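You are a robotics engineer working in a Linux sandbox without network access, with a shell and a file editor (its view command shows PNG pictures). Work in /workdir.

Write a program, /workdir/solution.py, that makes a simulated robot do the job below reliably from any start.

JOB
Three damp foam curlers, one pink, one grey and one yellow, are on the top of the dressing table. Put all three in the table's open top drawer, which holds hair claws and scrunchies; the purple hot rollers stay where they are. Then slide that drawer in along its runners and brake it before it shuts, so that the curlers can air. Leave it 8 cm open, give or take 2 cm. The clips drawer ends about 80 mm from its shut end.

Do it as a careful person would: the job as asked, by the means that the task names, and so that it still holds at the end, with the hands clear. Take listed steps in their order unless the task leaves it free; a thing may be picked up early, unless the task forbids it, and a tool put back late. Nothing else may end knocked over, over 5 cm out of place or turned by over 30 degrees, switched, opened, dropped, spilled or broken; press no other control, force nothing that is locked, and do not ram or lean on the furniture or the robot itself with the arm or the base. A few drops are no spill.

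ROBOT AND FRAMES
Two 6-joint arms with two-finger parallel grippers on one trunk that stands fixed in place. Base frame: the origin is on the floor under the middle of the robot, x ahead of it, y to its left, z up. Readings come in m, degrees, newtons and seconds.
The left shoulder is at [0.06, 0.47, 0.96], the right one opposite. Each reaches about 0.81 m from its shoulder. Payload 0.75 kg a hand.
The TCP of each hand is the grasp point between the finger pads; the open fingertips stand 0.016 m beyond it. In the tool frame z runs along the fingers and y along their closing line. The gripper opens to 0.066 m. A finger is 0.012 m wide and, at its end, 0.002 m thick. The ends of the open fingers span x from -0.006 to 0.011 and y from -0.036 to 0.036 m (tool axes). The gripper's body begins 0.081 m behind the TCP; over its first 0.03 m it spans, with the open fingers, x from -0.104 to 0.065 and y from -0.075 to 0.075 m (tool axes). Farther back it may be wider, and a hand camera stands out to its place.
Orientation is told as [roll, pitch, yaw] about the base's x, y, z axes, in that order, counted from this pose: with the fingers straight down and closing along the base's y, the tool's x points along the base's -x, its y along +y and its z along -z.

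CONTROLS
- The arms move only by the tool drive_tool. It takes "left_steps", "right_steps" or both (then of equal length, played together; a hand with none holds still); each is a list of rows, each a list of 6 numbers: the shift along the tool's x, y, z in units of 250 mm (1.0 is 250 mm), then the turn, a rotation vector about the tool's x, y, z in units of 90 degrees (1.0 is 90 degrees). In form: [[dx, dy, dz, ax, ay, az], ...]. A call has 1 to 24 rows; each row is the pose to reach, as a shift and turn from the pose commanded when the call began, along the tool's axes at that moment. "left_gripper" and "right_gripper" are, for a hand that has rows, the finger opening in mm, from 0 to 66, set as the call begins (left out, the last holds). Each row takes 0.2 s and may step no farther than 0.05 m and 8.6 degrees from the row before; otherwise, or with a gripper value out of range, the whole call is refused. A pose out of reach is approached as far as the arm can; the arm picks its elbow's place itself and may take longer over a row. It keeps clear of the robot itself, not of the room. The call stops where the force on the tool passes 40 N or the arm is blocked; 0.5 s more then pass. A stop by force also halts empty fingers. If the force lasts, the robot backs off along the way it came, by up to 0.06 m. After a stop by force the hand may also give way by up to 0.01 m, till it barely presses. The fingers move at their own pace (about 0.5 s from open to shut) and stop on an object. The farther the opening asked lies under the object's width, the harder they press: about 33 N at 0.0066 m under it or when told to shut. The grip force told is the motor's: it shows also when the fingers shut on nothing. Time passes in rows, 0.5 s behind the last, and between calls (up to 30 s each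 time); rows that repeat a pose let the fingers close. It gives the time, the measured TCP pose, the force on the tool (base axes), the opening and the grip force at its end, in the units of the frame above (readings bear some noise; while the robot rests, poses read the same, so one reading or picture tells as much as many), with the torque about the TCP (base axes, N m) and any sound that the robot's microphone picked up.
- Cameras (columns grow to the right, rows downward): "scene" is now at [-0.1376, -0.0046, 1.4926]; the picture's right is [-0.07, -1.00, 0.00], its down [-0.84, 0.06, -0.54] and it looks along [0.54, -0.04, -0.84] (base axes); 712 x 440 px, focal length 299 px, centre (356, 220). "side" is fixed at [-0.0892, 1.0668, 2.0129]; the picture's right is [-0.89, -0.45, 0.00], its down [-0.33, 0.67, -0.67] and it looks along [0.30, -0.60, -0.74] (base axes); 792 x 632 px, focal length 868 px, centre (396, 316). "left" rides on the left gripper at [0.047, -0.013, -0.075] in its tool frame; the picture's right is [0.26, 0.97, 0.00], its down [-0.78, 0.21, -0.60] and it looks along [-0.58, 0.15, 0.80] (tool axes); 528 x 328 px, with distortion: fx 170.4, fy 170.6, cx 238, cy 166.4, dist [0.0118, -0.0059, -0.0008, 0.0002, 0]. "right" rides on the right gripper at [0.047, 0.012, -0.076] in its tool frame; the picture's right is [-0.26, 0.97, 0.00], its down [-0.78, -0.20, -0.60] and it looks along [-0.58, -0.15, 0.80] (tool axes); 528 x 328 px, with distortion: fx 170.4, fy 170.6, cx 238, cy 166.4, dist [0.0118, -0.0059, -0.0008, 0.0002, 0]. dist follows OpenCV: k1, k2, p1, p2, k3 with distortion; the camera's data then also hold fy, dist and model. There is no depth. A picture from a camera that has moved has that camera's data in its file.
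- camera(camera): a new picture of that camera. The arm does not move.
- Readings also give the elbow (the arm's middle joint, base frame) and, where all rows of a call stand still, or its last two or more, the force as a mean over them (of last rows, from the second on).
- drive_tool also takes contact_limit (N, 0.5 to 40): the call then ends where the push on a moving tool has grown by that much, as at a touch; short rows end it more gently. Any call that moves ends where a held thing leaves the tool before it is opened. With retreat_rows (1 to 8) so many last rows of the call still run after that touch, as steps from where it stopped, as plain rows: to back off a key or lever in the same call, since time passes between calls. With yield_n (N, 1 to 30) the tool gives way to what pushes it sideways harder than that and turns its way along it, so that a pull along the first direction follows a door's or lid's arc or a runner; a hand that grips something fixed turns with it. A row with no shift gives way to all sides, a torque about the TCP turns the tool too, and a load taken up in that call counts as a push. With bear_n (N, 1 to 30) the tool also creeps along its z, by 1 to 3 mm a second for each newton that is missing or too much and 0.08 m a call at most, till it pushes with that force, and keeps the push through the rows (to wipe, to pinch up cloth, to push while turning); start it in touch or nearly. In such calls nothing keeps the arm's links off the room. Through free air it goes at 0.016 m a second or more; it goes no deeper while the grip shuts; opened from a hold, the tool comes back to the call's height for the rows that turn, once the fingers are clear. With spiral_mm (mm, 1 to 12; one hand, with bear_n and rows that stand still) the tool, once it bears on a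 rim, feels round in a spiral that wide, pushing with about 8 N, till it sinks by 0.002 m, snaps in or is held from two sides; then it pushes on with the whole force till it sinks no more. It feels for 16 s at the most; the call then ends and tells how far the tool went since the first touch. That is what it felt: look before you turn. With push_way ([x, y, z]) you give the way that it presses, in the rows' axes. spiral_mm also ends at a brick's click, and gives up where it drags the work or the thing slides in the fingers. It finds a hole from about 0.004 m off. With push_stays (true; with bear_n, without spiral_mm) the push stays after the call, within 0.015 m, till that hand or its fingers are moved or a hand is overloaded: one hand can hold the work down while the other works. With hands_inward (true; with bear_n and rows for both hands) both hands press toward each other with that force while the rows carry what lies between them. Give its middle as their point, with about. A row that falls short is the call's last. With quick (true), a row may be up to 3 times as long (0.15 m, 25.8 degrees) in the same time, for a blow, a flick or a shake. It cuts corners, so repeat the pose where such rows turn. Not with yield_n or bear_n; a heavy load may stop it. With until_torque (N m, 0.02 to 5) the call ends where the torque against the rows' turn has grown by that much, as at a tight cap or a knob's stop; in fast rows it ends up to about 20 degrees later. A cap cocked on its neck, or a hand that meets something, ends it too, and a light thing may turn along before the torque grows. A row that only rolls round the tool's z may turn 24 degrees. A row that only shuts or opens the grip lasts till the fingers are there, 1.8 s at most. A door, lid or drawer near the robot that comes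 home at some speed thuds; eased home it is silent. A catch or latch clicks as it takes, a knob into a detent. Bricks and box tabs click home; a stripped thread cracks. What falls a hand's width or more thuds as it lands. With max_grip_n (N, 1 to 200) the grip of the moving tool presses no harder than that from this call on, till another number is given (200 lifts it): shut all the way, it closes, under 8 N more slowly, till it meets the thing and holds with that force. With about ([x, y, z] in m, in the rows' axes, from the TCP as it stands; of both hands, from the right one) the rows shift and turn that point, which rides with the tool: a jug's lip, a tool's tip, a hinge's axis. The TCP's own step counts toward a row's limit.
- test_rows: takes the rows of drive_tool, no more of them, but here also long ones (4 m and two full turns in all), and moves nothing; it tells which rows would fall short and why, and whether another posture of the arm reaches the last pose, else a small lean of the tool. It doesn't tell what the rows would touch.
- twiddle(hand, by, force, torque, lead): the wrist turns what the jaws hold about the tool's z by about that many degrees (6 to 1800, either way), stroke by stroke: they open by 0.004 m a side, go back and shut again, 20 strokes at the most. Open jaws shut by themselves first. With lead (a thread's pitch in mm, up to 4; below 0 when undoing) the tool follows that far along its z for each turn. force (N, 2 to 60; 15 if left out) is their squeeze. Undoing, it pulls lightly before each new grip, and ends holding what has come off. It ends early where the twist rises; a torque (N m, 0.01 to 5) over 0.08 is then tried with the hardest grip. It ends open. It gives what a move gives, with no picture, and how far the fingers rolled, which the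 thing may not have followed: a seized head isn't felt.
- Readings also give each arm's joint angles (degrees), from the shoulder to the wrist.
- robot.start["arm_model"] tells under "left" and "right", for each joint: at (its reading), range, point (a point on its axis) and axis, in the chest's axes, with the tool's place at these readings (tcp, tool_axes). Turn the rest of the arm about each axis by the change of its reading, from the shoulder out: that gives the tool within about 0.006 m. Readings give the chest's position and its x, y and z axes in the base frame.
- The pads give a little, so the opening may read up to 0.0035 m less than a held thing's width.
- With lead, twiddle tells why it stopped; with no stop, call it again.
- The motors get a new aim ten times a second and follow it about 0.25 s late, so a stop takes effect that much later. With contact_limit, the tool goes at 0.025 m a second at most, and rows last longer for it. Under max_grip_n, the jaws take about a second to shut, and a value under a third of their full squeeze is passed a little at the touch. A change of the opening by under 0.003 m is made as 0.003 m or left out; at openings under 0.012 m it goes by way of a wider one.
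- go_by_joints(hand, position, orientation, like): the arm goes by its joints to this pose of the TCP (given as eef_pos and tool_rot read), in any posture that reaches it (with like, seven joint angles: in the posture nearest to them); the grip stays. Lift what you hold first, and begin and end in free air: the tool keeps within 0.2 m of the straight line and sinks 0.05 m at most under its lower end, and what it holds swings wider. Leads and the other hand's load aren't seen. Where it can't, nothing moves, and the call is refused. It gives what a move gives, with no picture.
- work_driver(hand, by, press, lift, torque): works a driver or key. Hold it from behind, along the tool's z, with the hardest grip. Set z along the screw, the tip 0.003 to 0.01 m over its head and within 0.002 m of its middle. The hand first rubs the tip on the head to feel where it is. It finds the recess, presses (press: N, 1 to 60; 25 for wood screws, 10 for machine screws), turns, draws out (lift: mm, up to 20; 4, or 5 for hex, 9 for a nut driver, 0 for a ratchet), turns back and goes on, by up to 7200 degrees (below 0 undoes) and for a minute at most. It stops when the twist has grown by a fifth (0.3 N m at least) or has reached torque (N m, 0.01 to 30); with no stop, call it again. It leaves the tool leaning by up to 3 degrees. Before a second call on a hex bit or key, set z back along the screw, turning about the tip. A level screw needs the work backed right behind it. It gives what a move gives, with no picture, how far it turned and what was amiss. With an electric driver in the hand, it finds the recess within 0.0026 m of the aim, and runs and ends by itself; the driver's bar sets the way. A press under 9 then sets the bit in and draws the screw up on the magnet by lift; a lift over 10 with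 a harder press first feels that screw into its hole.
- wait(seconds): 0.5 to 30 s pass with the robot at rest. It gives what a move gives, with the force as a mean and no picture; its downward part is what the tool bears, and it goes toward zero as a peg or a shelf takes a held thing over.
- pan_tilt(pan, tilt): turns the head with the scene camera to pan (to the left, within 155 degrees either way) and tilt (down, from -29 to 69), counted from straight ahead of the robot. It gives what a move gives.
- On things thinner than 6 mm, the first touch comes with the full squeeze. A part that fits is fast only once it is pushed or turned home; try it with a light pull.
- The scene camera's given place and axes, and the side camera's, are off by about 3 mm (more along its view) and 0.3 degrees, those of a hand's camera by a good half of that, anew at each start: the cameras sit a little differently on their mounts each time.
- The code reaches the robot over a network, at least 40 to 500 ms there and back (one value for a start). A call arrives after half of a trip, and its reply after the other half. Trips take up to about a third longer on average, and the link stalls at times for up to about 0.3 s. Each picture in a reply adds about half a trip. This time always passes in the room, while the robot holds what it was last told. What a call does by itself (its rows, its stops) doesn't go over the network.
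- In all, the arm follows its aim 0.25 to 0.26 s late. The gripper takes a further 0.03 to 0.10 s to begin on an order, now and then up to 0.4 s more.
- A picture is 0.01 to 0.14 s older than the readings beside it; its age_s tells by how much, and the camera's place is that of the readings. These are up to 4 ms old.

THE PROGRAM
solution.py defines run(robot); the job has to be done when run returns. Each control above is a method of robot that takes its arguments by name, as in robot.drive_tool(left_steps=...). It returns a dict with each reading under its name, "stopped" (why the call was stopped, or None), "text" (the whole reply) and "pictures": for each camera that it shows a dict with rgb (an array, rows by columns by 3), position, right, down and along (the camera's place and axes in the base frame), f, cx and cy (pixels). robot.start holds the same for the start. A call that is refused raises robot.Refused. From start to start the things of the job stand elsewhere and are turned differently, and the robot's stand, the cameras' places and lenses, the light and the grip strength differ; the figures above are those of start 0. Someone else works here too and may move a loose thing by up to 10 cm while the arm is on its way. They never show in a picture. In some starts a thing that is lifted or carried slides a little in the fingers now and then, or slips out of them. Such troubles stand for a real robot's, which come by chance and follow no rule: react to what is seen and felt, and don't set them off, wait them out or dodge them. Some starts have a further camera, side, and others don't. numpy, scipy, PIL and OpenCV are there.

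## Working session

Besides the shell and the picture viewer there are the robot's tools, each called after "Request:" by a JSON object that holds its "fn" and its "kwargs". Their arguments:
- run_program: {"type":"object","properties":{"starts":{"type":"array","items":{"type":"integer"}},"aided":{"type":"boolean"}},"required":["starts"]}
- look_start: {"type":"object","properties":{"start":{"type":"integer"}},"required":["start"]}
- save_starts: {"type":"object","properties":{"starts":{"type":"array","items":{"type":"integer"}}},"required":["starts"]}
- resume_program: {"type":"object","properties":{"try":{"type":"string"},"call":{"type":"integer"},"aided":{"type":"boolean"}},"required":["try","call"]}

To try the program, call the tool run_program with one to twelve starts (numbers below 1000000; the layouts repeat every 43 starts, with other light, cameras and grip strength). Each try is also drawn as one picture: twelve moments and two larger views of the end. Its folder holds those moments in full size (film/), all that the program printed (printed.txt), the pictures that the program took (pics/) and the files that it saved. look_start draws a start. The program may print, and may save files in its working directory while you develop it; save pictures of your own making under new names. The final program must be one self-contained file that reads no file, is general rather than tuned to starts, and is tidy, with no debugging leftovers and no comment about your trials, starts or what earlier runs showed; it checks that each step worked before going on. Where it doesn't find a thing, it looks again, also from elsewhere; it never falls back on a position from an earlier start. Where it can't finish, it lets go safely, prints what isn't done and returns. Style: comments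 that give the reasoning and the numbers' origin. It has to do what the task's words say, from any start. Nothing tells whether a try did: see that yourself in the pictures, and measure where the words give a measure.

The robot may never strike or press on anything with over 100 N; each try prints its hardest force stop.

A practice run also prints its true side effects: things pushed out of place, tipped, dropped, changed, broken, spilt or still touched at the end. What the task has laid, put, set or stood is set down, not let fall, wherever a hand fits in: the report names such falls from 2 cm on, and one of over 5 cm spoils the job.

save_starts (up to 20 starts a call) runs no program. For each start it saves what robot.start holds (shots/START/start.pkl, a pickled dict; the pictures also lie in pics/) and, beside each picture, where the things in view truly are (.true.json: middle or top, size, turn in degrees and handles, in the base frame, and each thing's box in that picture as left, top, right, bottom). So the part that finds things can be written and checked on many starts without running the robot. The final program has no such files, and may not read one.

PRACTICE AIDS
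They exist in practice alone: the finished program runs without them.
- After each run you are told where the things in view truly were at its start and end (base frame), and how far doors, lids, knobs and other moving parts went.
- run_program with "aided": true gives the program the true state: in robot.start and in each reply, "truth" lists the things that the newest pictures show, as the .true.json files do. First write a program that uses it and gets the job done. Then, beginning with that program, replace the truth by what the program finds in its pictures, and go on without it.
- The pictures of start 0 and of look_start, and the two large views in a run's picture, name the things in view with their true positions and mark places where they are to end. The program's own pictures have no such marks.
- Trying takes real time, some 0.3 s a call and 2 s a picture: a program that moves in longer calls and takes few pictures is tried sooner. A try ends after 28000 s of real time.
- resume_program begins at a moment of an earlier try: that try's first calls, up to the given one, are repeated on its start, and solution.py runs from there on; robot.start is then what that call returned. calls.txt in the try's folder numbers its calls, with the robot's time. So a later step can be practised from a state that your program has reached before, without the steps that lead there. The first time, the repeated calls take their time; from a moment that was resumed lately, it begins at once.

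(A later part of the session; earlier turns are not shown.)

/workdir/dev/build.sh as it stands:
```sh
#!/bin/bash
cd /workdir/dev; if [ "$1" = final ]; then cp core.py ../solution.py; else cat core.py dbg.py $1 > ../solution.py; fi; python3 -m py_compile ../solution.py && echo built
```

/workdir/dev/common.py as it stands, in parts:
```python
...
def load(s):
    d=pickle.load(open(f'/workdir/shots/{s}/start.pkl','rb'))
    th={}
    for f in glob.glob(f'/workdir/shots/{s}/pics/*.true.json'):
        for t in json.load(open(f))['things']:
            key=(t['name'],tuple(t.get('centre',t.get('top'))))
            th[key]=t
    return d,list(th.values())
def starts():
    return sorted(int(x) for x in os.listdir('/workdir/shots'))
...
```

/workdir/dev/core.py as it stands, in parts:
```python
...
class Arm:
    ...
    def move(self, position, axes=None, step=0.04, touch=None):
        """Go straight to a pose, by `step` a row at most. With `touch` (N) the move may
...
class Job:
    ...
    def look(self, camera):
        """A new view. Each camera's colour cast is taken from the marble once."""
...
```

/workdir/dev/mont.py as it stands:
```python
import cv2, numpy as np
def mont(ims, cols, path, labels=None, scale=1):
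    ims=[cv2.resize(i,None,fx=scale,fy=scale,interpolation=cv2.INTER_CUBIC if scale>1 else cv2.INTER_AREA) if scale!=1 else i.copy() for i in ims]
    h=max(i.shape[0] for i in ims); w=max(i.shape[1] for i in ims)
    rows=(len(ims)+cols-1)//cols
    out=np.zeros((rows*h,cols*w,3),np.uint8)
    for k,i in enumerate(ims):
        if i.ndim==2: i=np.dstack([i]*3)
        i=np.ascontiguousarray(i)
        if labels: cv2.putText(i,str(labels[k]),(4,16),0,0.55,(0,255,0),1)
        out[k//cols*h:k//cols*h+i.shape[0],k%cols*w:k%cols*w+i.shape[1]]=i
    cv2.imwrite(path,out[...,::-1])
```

```bash
cd /workdir/runs; sed -i 's/(r\[.stopped.\] or ..)\[:110\]/(r["stopped"] or "").replace("the force on the tool changed by as much as was asked", "touch").split(";")[0][11:90]/' ../dev/dbg.py; f(){ sed 's/stopped in row//; s/the force on the tool changed.*/touch/' $1/trace.txt; }; f 007_start1 | awk '/plan_berth/{p=1} p' | head -34 | cut -c1-170; echo; f 007_start14 | awk '/plan_berth/{p=1} p' | head -16 | cut -c1-170;  f 007_start14 | tail -8; echo; f 007_start21 | tail -24
```

```text
     plan_berth left [-69.8 -96.5 713.7] tilt 35 room 14.0 
     plan_berth left [-69.8 -96.5 713.7] tilt 35 room 14.0 
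27.0 l bring_over_drawer<stow at [  23  179 1031] err [ -2.    0.1 -12.8] 1deg F [-17  10  -5] op 0.0209 q [28 19 75 -1 49  1] 
29.9 l bring_over_drawer<stow at [ -84  -49 1020] err [ 1.   0.5 -0.8] 1deg F [-17  18  -7] op 0.0209 q [ 46  31  58  20  58 -59] 
  [pic 7 left] 
     find_near yellow [ -81.4  -48.9 1007.8] tilt 11 m 0.91 tool [ 7.6 -0.4 10.2] [36.  -3.4] vs true [1.1 4.7 0.8] tilt 18 
     plan_berth left [-67.4 -91.  710.9] tilt 35 room 18.6 
31.8 l stow<deliver at [-68 -89 929] err [ 1.8 -0.9 -0.6] 1deg F [-17  20  -1] op 0.0209 q [ 48  44  53  22  51 -60] 
33.2 l settle<stow at [-63 -97 839] err [-8.6  4.8 -0.4] 1deg F [0 0 4] op 0.0209 q [ 48  51  57  27  39 -67] 
34.1 l settle<stow at [-70 -91 821] err [ 5.9 -5.4  9.1] 0deg F [ 10 -12   0] op 0.0209 q [ 48  51  61  28  37 -68] 
35.0 l settle<stow at [-71 -88 820] err [ 8.4 -7.1  7.9] 1deg F [-8  8 -4] op 0.0209 q [ 48  51  60  27  38 -68] 
35.9 l settle<stow at [-69 -88 822] err [ 7.6 -3.9  6.5] 1deg F [-2  2 -7] op 0.0209 q [ 48  51  60  28  38 -68] 
36.7 l settle<stow at [-66 -90 832] err [1.1 1.1 0.3] 0deg F [-1  2 -8] op 0.0209 q [ 48  51  60  28  38 -68] 
38.6 l stow<deliver at [-61 -94 837] err [-56.4  27.8 -73.9] 2deg F [-2  2  0] op 0.0209 q [ 48  51  60  29  36 -70]  5 (left hand): touch
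42.3 l stow<deliver at [-65 -90 774] err [-18.1   9.2 -26.4] 1deg F [-1  0 -4] op 0.0209 q [ 48  56  61  32  32 -74]  10 (left hand): touch
43.6 l stow<deliver at [-65 -89 775] err [-18.1   9.5 -27.9] 0deg F [-5  4  0] op 0.0209 q [ 48  56  60  31  33 -73]  2 (left hand): touch
46.4 l stow<deliver at [-68 -86 906] err [16.6 -6.3 16.7] 2deg F [-2  2 -9] op 0.0209 q [ 48  46  54  22  50 -60] 
     plan_berth left [-67.4 -91.  710.9] tilt 35 room 18.6 
48.2 l bring_over_drawer<stow at [ -94  -47 1028] err [-6.7  1.4 -5. ] 1deg F [ 17 -19   3] op 0.0209 q [ 46  29  62  22  56 -60] 
  [pic 8 left] 
     find_near yellow [ -92.3  -45.6 1015.3] tilt 11 m 0.90 tool [ 9.3 -0.9  9.2] [35.8 -2.9] vs true [0.6 4.9 0.3] tilt 18 
     plan_berth left [-67.2 -92.8 711.3] tilt 35 room 19.1 
50.0 l stow<deliver at [-81 -85 949] err [ -5.4   2.2 -19.5] 1deg F [-16  19  -1] op 0.0209 q [ 49  39  59  22  48 -60] 
52.0 l settle<stow at [-76 -97 838] err [-6.4  3.6 -1.4] 1deg F [-3  5  4] op 0.0205 q [ 49  49  62  27  37 -67] 
52.9 l settle<stow at [-78 -95 834] err [-3.4  0.8  0.4] 0deg F [ 3 -4  3] op 0.0205 q [ 49  49  62  27  37 -68] 
57.2 l stow<deliver at [-79 -89 749] err [-1.9  1.3 -8.4] 1deg F [ 7 -8 -5] op 0.02 q [ 49  58  63  34  29 -75]  12 (left hand): touch
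58.5 l stow<deliver at [-79 -90 750] err [-3.   1.5 -8.9] 1deg F [ 8 -8 -1] op 0.02 q [ 49  58  63  34  30 -75]  2 (left hand): touch
59.8 l stow<deliver at [-79 -91 747] err [-2.3  1.6 -6.2] 0deg F [  9 -11  -4] op 0.02 q [ 49  58  63  35  29 -76]  2 (left hand): touch
61.7 l lower<stow at [-79 -88 736] err [-14.2   7.1 -27.6] 0deg F [ 7 -7 -5] op 0.02 q [ 49  59  63  36  28 -78]  5 (left hand): touch
63.1 l lower<stow at [-78 -91 738] err [-17.1   7.8 -27.3] 0deg F [ 5 -7 -1] op 0.02 q [ 49  59  63  36  28 -78]  3 (left hand): touch
64.4 l lower<stow at [-79 -90 737] err [-16.3   7.5 -27.2] 0deg F [-1  0  0] op 0.02 q [ 49  59  63  36  28 -78]  3 (left hand): touch
65.9 l lower<stow at [-79 -89 735] err [-14.1   6.7 -25.6] 0deg F [ 4 -3 -2] op 0.02 q [ 49  59  63  36  28 -78]  4 (left hand): touch
67.1 l lower<stow at [-79 -90 735] err [-14.7   6.7 -25.5] 0deg F [ 0 -2  0] op 0.02 q [ 49  59  63  37  28 -79]  2 (left hand): touch
68.4 l lower<stow at [-79 -90 734] err [-14.3   6.6 -25. ] 0deg F [ 0  0 -1] op 0.02 q [ 49  60  63  37  28 -78]  3 (left hand): touch

     plan_berth left [-69.5  23.2 712.2] tilt 35 room 11.7 
     plan_berth left [-69.5  23.2 712.2] tilt 35 room 11.7 
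28.9 l bring_over_drawer<stow at [  25  182 1040] err [ -6.    1.5 -20.4] 2deg F [-22  13  -8] op 0.0191 q [31 31 55 -1 56  1] 
31.3 l bring_over_drawer<stow at [ -84   70 1020] err [ 0.7 -0.4 -0.7] 1deg F [-19  17  -8] op 0.0191 q [ 40  31  58  20  57 -57] 
  [pic 7 left] 
     find_near None 
     plan_berth left [-69.5  23.2 712.2] tilt 35 room 11.7 
32.9 l stow<deliver at [-70  23 929] err [ 0.6 -1.   0.1] 1deg F [-18  18   0] op 0.0191 q [ 42  45  51  20  51 -56] 
34.3 l settle<stow at [-65  17 840] err [-8.2  5.8 -1.6] 1deg F [ 5 -4  5] op 0.0191 q [ 42  52  57  25  38 -63] 
35.2 l settle<stow at [-71  23 823] err [ 5.5 -4.1  6.5] 0deg F [ 9 -9  1] op 0.0191 q [ 42  52  59  25  37 -63] 
36.1 l settle<stow at [-73  24 824] err [ 5.6 -6.1  5.4] 1deg F [-14  11  -1] op 0.0191 q [ 42  52  59  25  38 -64] 
36.9 l settle<stow at [-71  23 826] err [ 3.6 -3.7  4.4] 1deg F [ 0  0 -3] op 0.0191 q [ 42  52  59  25  38 -63] 
38.2 l stow<deliver at [-68  21 828] err [-49.3  20.6 -68. ] 0deg F [ 2 -3  0] op 0.0191 q [ 42  52  59  26  37 -64]  3 (left hand): touch
41.6 l stow<deliver at [-70  24 772] err [-16.4   5.9 -25.1] 0deg F [ 5 -6 -4] op 0.0191 q [ 42  57  59  29  32 -68]  9 (left hand): touch
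43.0 l stow<deliver at [-70  23 772] err [-16.6   5.4 -25.1] 0deg F [-8  8  0] op 0.0191 q [ 42  57  59  29  32 -69]  3 (left hand): touch
45.9 l stow<deliver at [-71  24 903] err [15.3 -7.5 20.1] 3deg F [ -1   1 -10] op 0.0191 q [ 42  47  51  20  50 -56] 
123.5 l lower<let_go at [-59  24 902] err [-48.3  17.1 -73.8] 0deg F [-17  16  -4] op 0.0191 q [ 41  50  47  20  52 -56]  3 (left hand): touch
123.5 l lower<let_go at [-59  24 902] err [ -98.    35.1 -148.8] 0deg F [-17  16  -4] op 0.0191 q [ 41  50  47  20  52 -56]  3 (left hand): touch
125.1 l lower<let_go at [-59  23 902] err [-48.9  17.7 -73.8] 0deg F [-17  15  -4] op 0.0191 q [ 41  50  47  20  52 -57]  5 (left hand): touch
125.1 l lower<let_go at [-59  23 902] err [ -97.9   35.3 -148.2] 0deg F [-17  15  -4] op 0.0191 q [ 41  50  47  20  52 -57]  5 (left hand): touch
   SOUND heard: thud
126.2 l fingers (0.048,) 0.048 0.066 0.0 
127.2 l park<let_go at [-60  24 938] err [ 8.  -3.3 11.3] 1deg F [-9  8 -7] op 0.048 q [ 41  49  41  18  59 -53] 
131.8 l park<let_go at [-248  554 1128] err [1.  2.8 2. ] 2deg F [ 2  0 -9] op 0.048 q [ -9 -20  98   2 102  -9] 

  [pic 24 scene] 
     find_opening 0.2092 
177.1 l slide_drawer<do at [-202   53  797] err [ 8.1  3.1 11. ] 1deg F [  7 -19   0] op 0.0 q [ 60  48  67 -21  69 106] 
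  [pic 25 scene] 
     find_opening 0.2087 
180.1 l slide_drawer<do at [-185   53  797] err [21.9  3.6  6.7] 3deg F [  4 -28  -9] op 0.0 q [ 58  47  69 -20  67 103] 
  [pic 26 scene] [0.1931]
     find_opening 0.1919 
183.2 l slide_drawer<do at [-152   53  804] err [3.1 3.6 5.4] 1deg F [  4 -26 -12] op 0.0 q [ 55  46  70 -21  67 102] 
  [pic 27 scene] [0.1596]
     find_opening 0.1589 
186.1 l slide_drawer<do at [-119   53  808] err [3.4 3.6 1.9] 1deg F [ -3 -15 -12] op 0.0 q [ 51  45  70 -21  66  99] 
  [pic 28 scene] [0.1273]
     find_opening 0.1254 
188.6 l slide_drawer<do at [-92  51 811] err [ 0.3  1.1 -0.5] 0deg F [-11  -5 -12] op 0.0 q [ 48  45  69 -21  65  96] 
  [pic 29 scene] [0.101]
     find_opening None 
  [pic 30 scene] [0.1009]
     find_opening None 
  [pic 31 scene] [0.1009]
     find_opening None 
194.8 l slide_drawer<do at [-109   47  823] err [-31.1  -3.5  -1.7] 3deg F [ 0  1 -7] op 0.0 q [ 51  44  69 -23  66 101] 
196.5 l park<slide_drawer at [-108   47  926] err [0.4 0.3 3.4] 0deg F [ 0  2 -8] op 0.0 q [ 51  37  62 -22  79  95] 
200.5 l park<slide_drawer at [  19  458 1129] err [5.2 4.8 0.6] 2deg F [-2 -1 -9] op 0.0 q [-10 -21  98   2 103 -10] 
```

```bash
cd /workdir/runs; ls 007_start1/film 007_start14/film; grep -n " 4[0-4]\.. s" 007_start14/calls.txt; f(){ sed 's/stopped in row//; s/the force on the tool changed.*/touch/' $1/trace.txt; }; f 007_start14 | grep -E "stow<deliver|lower<stow" | grep touch | head -12; echo; f 007_start21 | grep -E "stow|berth" | cut -c1-140; echo;  f 007_start3 | grep -E "lower|touch|slide_drawer<" | cut -c1-140
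```

```text
007_start1/film:
00_0s.png
01_7s.png
02_27s.png
03_39s.png
04_52s.png
05_68s.png
06_81s.png
07_99s.png
08_112s.png
09_125s.png
10_147s.png
11_162s.png

007_start14/film:
00_0s.png
01_7s.png
02_16s.png
03_31s.png
04_43s.png
05_55s.png
06_72s.png
07_84s.png
08_97s.png
09_108s.png
10_122s.png
11_132s.png
29:29 41.6 s drive_tool
30:30 43.0 s drive_tool
38.2 l stow<deliver at [-68  21 828] err [-49.3  20.6 -68. ] 0deg F [ 2 -3  0] op 0.0191 q [ 42  52  59  26  37 -64]  3 (left hand): touch
41.6 l stow<deliver at [-70  24 772] err [-16.4   5.9 -25.1] 0deg F [ 5 -6 -4] op 0.0191 q [ 42  57  59  29  32 -68]  9 (left hand): touch
43.0 l stow<deliver at [-70  23 772] err [-16.6   5.4 -25.1] 0deg F [-8  8  0] op 0.0191 q [ 42  57  59  29  32 -69]  3 (left hand): touch
54.6 l stow<deliver at [-86  25 768] err [-13.6   1.2 -22.6] 1deg F [ 0  0 -2] op 0.0191 q [ 43  56  63  30  30 -69]  9 (left hand): touch
55.8 l stow<deliver at [-84  24 770] err [-15.3   3.2 -23.6] 1deg F [-1  1  2] op 0.0191 q [ 43  56  62  29  31 -68]  2 (left hand): touch
56.9 l stow<deliver at [-84  23 770] err [-16.    3.6 -22.7] 1deg F [ 7 -5 -2] op 0.0191 q [ 43  56  62  30  31 -69]  2 (left hand): touch
67.8 l stow<deliver at [-59  23 797] err [-31.1  10.8 -45. ] 0deg F [ 1 -2  0] op 0.0191 q [ 41  56  55  26  36 -66]  7 (left hand): touch
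68.9 l stow<deliver at [-59  24 797] err [-30.4  10.3 -44.9] 1deg F [-8  6  0] op 0.0191 q [ 41  56  55  26  36 -66]  2 (left hand): touch
70.0 l stow<deliver at [-59  24 797] err [-29.8  10.4 -45. ] 1deg F [0 2 0] op 0.0191 q [ 41  56  55  26  36 -66]  2 (left hand): touch

     plan_berth left [-68.1 -79.3 710.7] tilt 35 room 59.7 
     plan_berth left [-68.1 -79.3 710.7] tilt 35 room 59.7 
28.2 l bring_over_drawer<stow at [  29  182 1030] err [ -2.2   2.2 -11. ] 1deg F [-10   5  -4] op 0.0209 q [ 23  -3 106  -1  40   1] 
30.6 l bring_over_drawer<stow at [ -80  -34 1020] err [-0.8  2.   0.5] 0deg F [-16  16  -6] op 0.0209 q [43 29 62 -8 51 -9] 
     plan_berth left [-68.8 -62.4 710.5] tilt 25 room 77.8 
32.7 l stow<deliver at [-70 -65 930] err [-2.9 -1.5  0.4] 0deg F [-22  20  -5] op 0.0209 q [44 48 43 -9 61 -8] 
34.4 l settle<stow at [-70 -65 839] err [-5.2 -0.  -4.9] 1deg F [ 4 -4  5] op 0.0209 q [ 44  51  54 -11  47  -5] 
35.4 l settle<stow at [-68 -63 832] err [-0.1  0.1  1.1] 0deg F [ 4 -4  4] op 0.0209 q [ 44  52  54 -12  46  -4] 
39.9 l stow<deliver at [-69 -58 741] err [ 3.2 -0.8 -2.6] 1deg F [  8 -10  -5] op 0.0209 q [ 43  60  56 -13  38  -2]  12 (left hand): touch
41.2 l stow<deliver at [-69 -57 742] err [ 3.2 -0.5 -3.6] 1deg F [-3  3  0] op 0.0209 q [ 43  60  55 -13  38  -2]  1 (left hand): touch
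42.8 l stow<deliver at [-67 -61 744] err [-0.3  1.7 -3.8] 0deg F [-14  14   1] op 0.0209 q [ 43  60  55 -14  37  -1]  1 (left hand): touch
45.3 l lower<stow at [-68 -64 711] err [-4.7  1.6 -5.2] 0deg F [-17  16   8] op 0.0209 q [ 43  65  53 -14  35  -1] 
46.5 l lower<stow at [-67 -64 707] err [-3.3  2.  -1.3] 1deg F [-2  2  5] op 0.0209 q [ 43  65  53 -15  34   0] 
50.5 l stow<deliver at [-69 -59 751] err [16.9 -8.8 20.6] 2deg F [ 19 -19  -9] op 0.0478 q [ 43  60  54 -12  41  -3] 
52.6 l stow<deliver at [-68 -60 925] err [ 3.4 -0.6  3. ] 1deg F [-1  1 -8] op 0.0478 q [43 47 44 -9 62 -8] 
     plan_berth left [-68.6 -13.5 713.4] tilt 30 room 13.4 
     plan_berth left [-68.6 -13.5 713.4] tilt 30 room 13.4 
81.2 l bring_over_drawer<stow at [  29  180 1021] err [ 1.2  1.3 -3.2] 0deg F [13 -3  3] op 0.02 q [ 23  -2 107   0  40   0] 
83.4 l bring_over_drawer<stow at [ -85   31 1027] err [ 0.5  0.3 -9.1] 1deg F [-12  13  -6] op 0.02 q [44 18 78 -9 51 -7] 
     plan_berth left [-71.7 -10.6 713.6] tilt 30 room 16.2 
85.5 l stow<deliver at [-75 -11 928] err [-0.2 -3.9  0.6] 1deg F [-15  12  -1] op 0.02 q [43 31 75 -9 42 -7] 
87.2 l settle<stow at [-70 -17 840] err [-9.3  3.1 -2.6] 1deg F [ 2 -3  4] op 0.02 q [ 42  39  79 -14  29  -2] 
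88.2 l settle<stow at [-70 -10 830] err [1.2 0.2 2.5] 0deg F [ 3 -4  4] op 0.02 q [ 42  39  81 -14  27   0] 
92.4 l stow<deliver at [-72  -3 745] err [ 5.5 -0.2 -5.1] 2deg F [-2  2 -4] op 0.02 q [ 42  48  82 -19  19   4]  12 (left hand): touch
93.5 l stow<deliver at [-71 -10 750] err [-3.3  2.2 -5.9] 0deg F [-8  9  3] op 0.02 q [ 42  48  81 -20  19   5] 
96.2 l lower<stow at [-70 -13 714] err [-6.   2.8 -4.3] 1deg F [-10  11   8] op 0.02 q [ 42  53  79 -25  15  10] 
97.5 l lower<stow at [-70 -12 709] err [-2.6  1.6 -0.3] 1deg F [-6  9  8] op 0.02 q [ 42  54  79 -26  15  11] 
101.1 l stow<deliver at [-73  -9 756] err [12.4 -7.6 15.8] 1deg F [ 12 -13 -10] op 0.0478 q [ 42  47  81 -17  21   1] 
103.1 l stow<deliver at [-70  -7 925] err [ 5.2 -0.2  2.4] 1deg F [-1  1 -9] op 0.0478 q [ 42  31  75 -10  42  -6] 
     plan_berth left [-68.5  25.3 714.2] tilt 25 room -15.0 
     plan_berth None 
     plan_berth left [-68.5  25.3 714.2] tilt 25 room -15.0 
130.1 l bring_over_drawer<stow at [  26  182 1022] err [ 3.4 -0.3 -5.9] 1deg F [-5  3 -5] op 0.0193 q [ 23  -3 107  -2  40   1] 
132.1 l bring_over_drawer<stow at [ -84   60 1025] err [-1.2  1.4 -5. ] 1deg F [-12  13  -6] op 0.0193 q [ 43  15  81 -10  56  -7] 
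     plan_berth left [-71.3  27.7 713.6] tilt 25 room -13.8 
134.2 l stow<deliver at [-73  25 933] err [-3.5 -1.8 -2.2] 1deg F [-3  3  3] op 0.0193 q [ 43  26  81 -11  45  -6] 
135.8 l settle<stow at [-70  25 836] err [-3.5  1.3 -1.4] 0deg F [ 2 -3  5] op 0.0193 q [ 42  34  88 -15  30   0] 
140.4 l stow<deliver at [-71  34 741] err [ 7.  -0.9 -1.1] 2deg F [-4  3 -3] op 0.0193 q [ 42  45  89 -20  22   5]  13 (left hand): touch
141.5 l stow<deliver at [-71  29 743] err [ 1.9 -0.2 -1.1] 0deg F [-1  1 -1] op 0.0193 q [ 42  45  89 -21  20   6] 
143.0 l lower<stow at [-70  25 744] err [-16.8   8.9 -31.8] 0deg F [ 2 -2 -2] op 0.0193 q [ 42  45  88 -22  20   7]  3 (left hand): touch
145.1 l lower<stow at [-70  29 728] err [ -6.7   5.3 -19.3] 1deg F [ 0  0 -3] op 0.0193 q [ 42  47  88 -24  19   9]  5 (left hand): touch
146.7 l lower<stow at [-70  27 728] err [ -9.    5.2 -17.8] 0deg F [ 0  0 -1] op 0.0193 q [ 42  47  88 -24  18   9]  3 (left hand): touch
148.2 l lower<stow at [-71  29 723] err [ -5.3   3.2 -14.7] 0deg F [-1  1 -3] op 0.0193 q [ 42  47  88 -24  18   9]  3 (left hand): touch
149.6 l lower<stow at [-71  28 724] err [ -6.6   3.8 -14.8] 0deg F [-3  1  0] op 0.0189 q [ 42  47  88 -24  18   9]  3 (left hand): touch
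151.0 l lower<stow at [-71  26 723] err [ -7.6   3.4 -13.6] 0deg F [ 0 -2 -3] op 0.0189 q [ 42  48  88 -24  18   9]  3 (left hand): touch
154.6 l stow<deliver at [-72  30 780] err [ 8.7 -6.4  9.6] 2deg F [ 8 -9 -9] op 0.0478 q [ 42  40  88 -16  26   0] 
156.4 l stow<deliver at [-71  28 925] err [ 2.7 -0.9  3.6] 1deg F [-1  0 -9] op 0.0478 q [ 42  26  82 -11  44  -5] 

83.6 r lower<stow at [-65  22 705] err [ 1.1 -1.9 -2.3] 0deg F [-7 -7  8] op 0.0184 q [ 43  42 100 -13  24 -35] 
173.3 r lower<stow at [-68 -30 709] err [-2.6  1.1 -4. ] 1deg F [ 2  0 -4] op 0.017 q [  28   38  117   84   16 -144]  7 (right hand): touch
262.8 r lower<stow at [-69 -93 706] err [ 1.5  0.6 -1.3] 1deg F [0 0 0] op 0.0192 q [ 32  36 116 -22  18 -36]  7 (right hand): touch
283.3 r slide_drawer<do at [-227   -5  929] err [-2.4 -5.2  1.7] 2deg F [ -4 -10   0] op 0.0 q [ 67  -2 121 -23  56  79] 
290.0 r slide_drawer<do at [-201   -4  808] err [ 3.4 -4.3  1.3] 1deg F [-6 -9  4] op 0.0 q [ 62  15 126 -32  33  88] 
292.6 r slide_drawer<do at [-173    0  806] err [8.1 0.2 2.1] 1deg F [-18 -14   6] op 0.0 q [ 57  18 122 -30  33  82] 
295.1 r slide_drawer<do at [-141    0  807] err [4.4 1.  1.7] 1deg F [-14  -5   1] op 0.0 q [ 53  20 118 -29  33  77] 
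297.7 r slide_drawer<do at [-106    2  810] err [-0.   2.1  0.2] 0deg F [-20 -13  -1] op 0.0 q [ 49  22 113 -26  33  70] 
299.7 r slide_drawer<do at [-86   2 811] err [ 2.   2.4 -1.7] 0deg F [-21 -11  -1] op 0.0 q [ 47  24 110 -26  34  67] 
301.1 r slide_drawer<do at [-76   2 811] err [-0.7  2.3 -0.6] 1deg F [-21  -7   1] op 0.0 q [ 46  25 108 -25  34  66] 
302.7 r slide_drawer<do at [-72   2 812] err [ 0.2  2.1 -1.8] 0deg F [-22  -8   0] op 0.0 q [ 45  25 107 -24  35  64] 
304.4 r slide_drawer<do at [-102   -6  806] err [-11.7  -9.   10.6] 1deg F [ 9 10 -5] op 0.0 q [ 48  23 113 -28  34  72] 
```

```bash
cd /workdir/dev; python3 -c "
from mont import *
a=cv2.imread('../runs/007_start14/film/04_43s.png')[...,::-1]; print(a.shape)
b=cv2.imread('../runs/007_start1/film/05_68s.png')[...,::-1]
mont([a,b],1,'v/a.png',scale=1.4)"; python3 -c "
from common import *
print([s for s in starts() if 'side' in load(s)[0]['pictures']])"
```

```text
(400, 640, 3)
[0, 1, 2, 3, 4, 5, 6, 7, 8, 9, 10, 11, 12, 13, 14, 15, 16, 17, 18, 19, 20, 21, 22, 23, 24, 25, 26, 27, 28, 29, 30, 31, 32, 33, 34, 35, 36, 37, 38, 39]
```

View /workdir/dev/v/a.png

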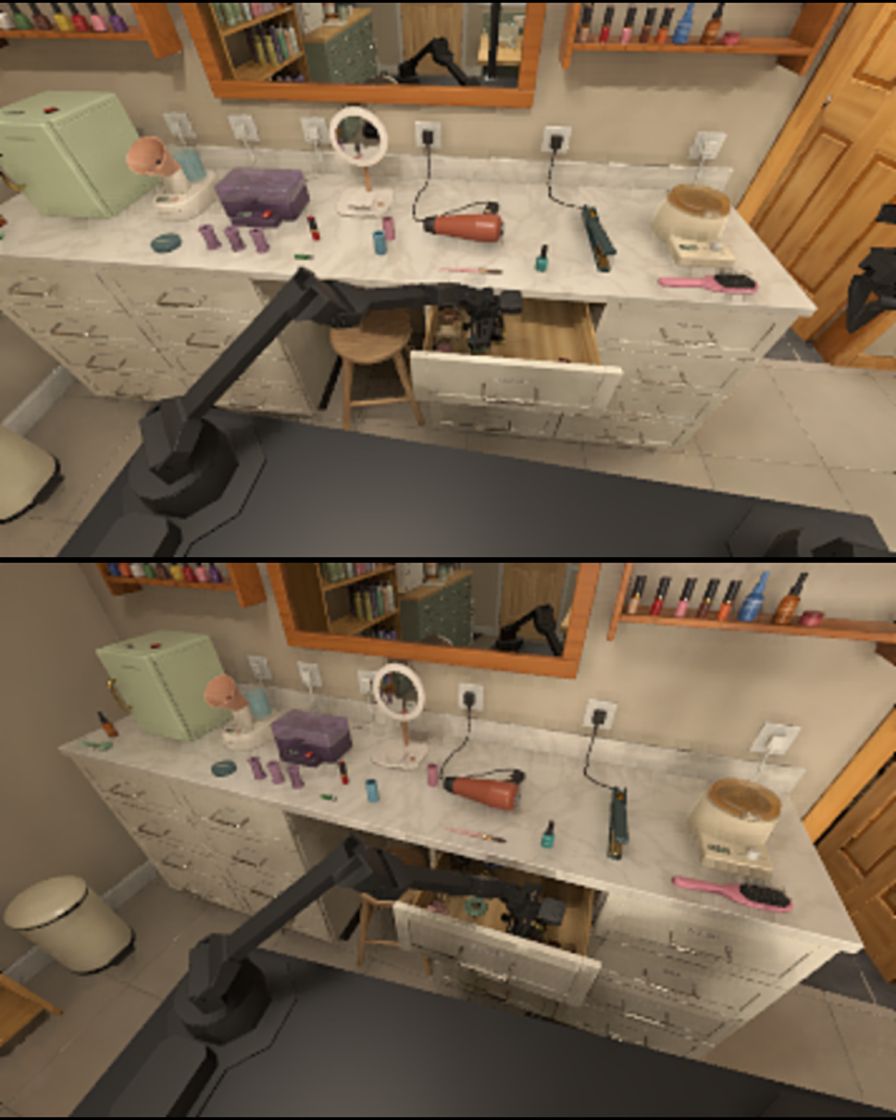

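```bash
cd /workdir/dev; cat > x1.py <<'E'

def _run(robot):
    j=Job(robot); a=j.arms[0]; p=a.position; ax=a.axes
    j.look('side')
    for z in (0.755,0.735,0.715,0.705,0.70,0.70):
        a.move(np.append(p[:2],z),ax,step=0.008)
    j.look('side'); j.look('left'); j.look('scene')
    print('\n'.join(_TXT))
E
./build.sh x1.py; python3 -c "
from common import *; from mont import *
L=runlog2=pickle.load(open('../runs/007_start21/log.pkl','rb'))
ims=[cv2.imdecode(L[k]['pictures']['scene']['rgb'],1)[120:340,220:540] for k in (28,29)]
mont(ims,2,'v/b.png',scale=2)"
```

```text
built
```

Request:
{"fn": "resume_program", "kwargs": {"try": "007_start14", "call": 30, "aided": true}}

```text
start 14: the program ran to its end; ended at 51 s after 10 calls; force stops 0; side effects: curler is still touched; picture: runs/008_start14/film.png
truly, at the start (base frame, m): foam curler middle [0.732, 0.324, 0.891], turned -69.0 degrees; clips drawer top [0.636, -0.029, 0.665], turned -86.0 degrees; foam curler middle [0.628, 0.266, 0.891], turned 174.0 degrees; foam curler middle [0.663, 0.329, 0.891], turned -92.0 degrees; clips drawer middle [0.568, -0.034, 0.699], slid to 0.21 (shut 0.0, open 0.385); nail polish cap middle [0.662, -0.097, 0.902], turned -86.0 degrees; makeup brush middle [0.62, 0.079, 0.866], turned -86.0 degrees; nail polish bottle middle [0.662, -0.097, 0.879], turned -86.0 degrees; scrunchie middle [0.451, -0.069, 0.675], turned -83.0 degrees; scrunchie middle [0.446, 0.033, 0.675], turned -88.0 degrees; hair claw jaw middle [0.414, 0.121, 0.68], turned to -0.0 degrees (shut 0.0, open 42.0)
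truly, at the end (base frame, m): foam curler middle [0.732, 0.324, 0.891], turned -69.0 degrees; clips drawer top [0.636, -0.029, 0.665], turned -86.0 degrees; foam curler middle [0.511, -0.01, 0.694], turned 75.0 degrees; foam curler middle [0.663, 0.329, 0.891], turned -92.0 degrees; clips drawer middle [0.568, -0.034, 0.699], slid to 0.21 (shut 0.0, open 0.385); scrunchie middle [0.546, 0.039, 0.675], turned -90.0 degrees; scrunchie middle [0.451, -0.069, 0.675], turned -83.0 degrees; scrunchie middle [0.446, 0.033, 0.675], turned -88.0 degrees; hair claw middle [0.491, 0.125, 0.688], turned -85.0 degrees; hair claw jaw middle [0.473, 0.124, 0.68], turned to -0.0 degrees (shut 0.0, open 42.0); hair claw jaw middle [0.537, 0.127, 0.68], turned to -0.0 degrees (shut 0.0, open 42.0); scrunchie middle [0.646, 0.046, 0.675], turned -84.0 degrees; hair claw middle [0.555, 0.13, 0.688], turned -81.0 degrees; hair claw middle [0.432, 0.12, 0.688], turned -91.0 degrees; hair claw middle [0.496, -0.18, 0.688], turned -94.0 degrees; hair claw jaw middle [0.478, -0.178, 0.68], turned to -0.0 degrees (shut 0.0, open 42.0)
truly, parts that move: clips drawer slides from 0 (shut) to 385 (open) mm: 210 at the start, 210 to 210 on the way, 210 at the end; hair claw jaw turns from 0 (shut) to 42 (open) degrees: -0 at the start, -0 to -0 on the way, -0 at the end; hair dryer switch slides from 0 (shut) to 16 (open) mm: -0 at the start, -0 to -0 on the way, -0 at the end; mirror light key slides from 0 (shut) to 2 (open) mm: -0 at the start, -0 to -0 on the way, -0 at the end; battery cover turns from 0 (shut) to 100 (open) degrees: -0 at the start, -0 to -0 on the way, -0 at the end; hair claw jaw turns from 0 (shut) to 42 (open) degrees: -0 at the start, -0 to -0 on the way, -0 at the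 end; hair claw jaw turns from 0 (shut) to 42 (open) degrees: -0 at the start, -0 to -0 on the way, -0 at the end; hair claw jaw turns from 0 (shut) to 42 (open) degrees: -0 at the start, -0 to -0 on the way, -0 at the end
  [pic 0 side] 
44.4 l _run<run at [509 -15 761] err [-4.1  1.3 -5. ] 0deg F [-17  14   8] op 0.0191 q [ 42  59  59  30  31 -70] 
46.0 l _run<run at [509 -16 735] err [-1.1  0.2  0.6] 0deg F [-17  15   9] op 0.0191 q [ 42  62  57  32  29 -72] 
47.5 l _run<run at [510 -14 715] err [ 0.4  1.  -0.2] 0deg F [-16  14   9] op 0.0191 q [ 42  65  56  33  28 -73] 
48.6 l _run<run at [512 -17 711] err [-5.6  4.1 -3.4] 1deg F [-18  15  13] op 0.0191 q [ 42  66  55  34  27 -74] 
49.9 l _run<run at [513 -17 708] err [-6.1  5.1 -4.6] 1deg F [-12  11  15] op 0.0191 q [ 42  66  55  35  27 -75] 
50.9 l _run<run at [512 -16 704] err [-3.2  4.2 -2.4] 1deg F [-10   9  13] op 0.0191 q [ 42  66  55  35  27 -75] 
  [pic 1 side] 
  [pic 2 left] 
  [pic 3 scene]
```

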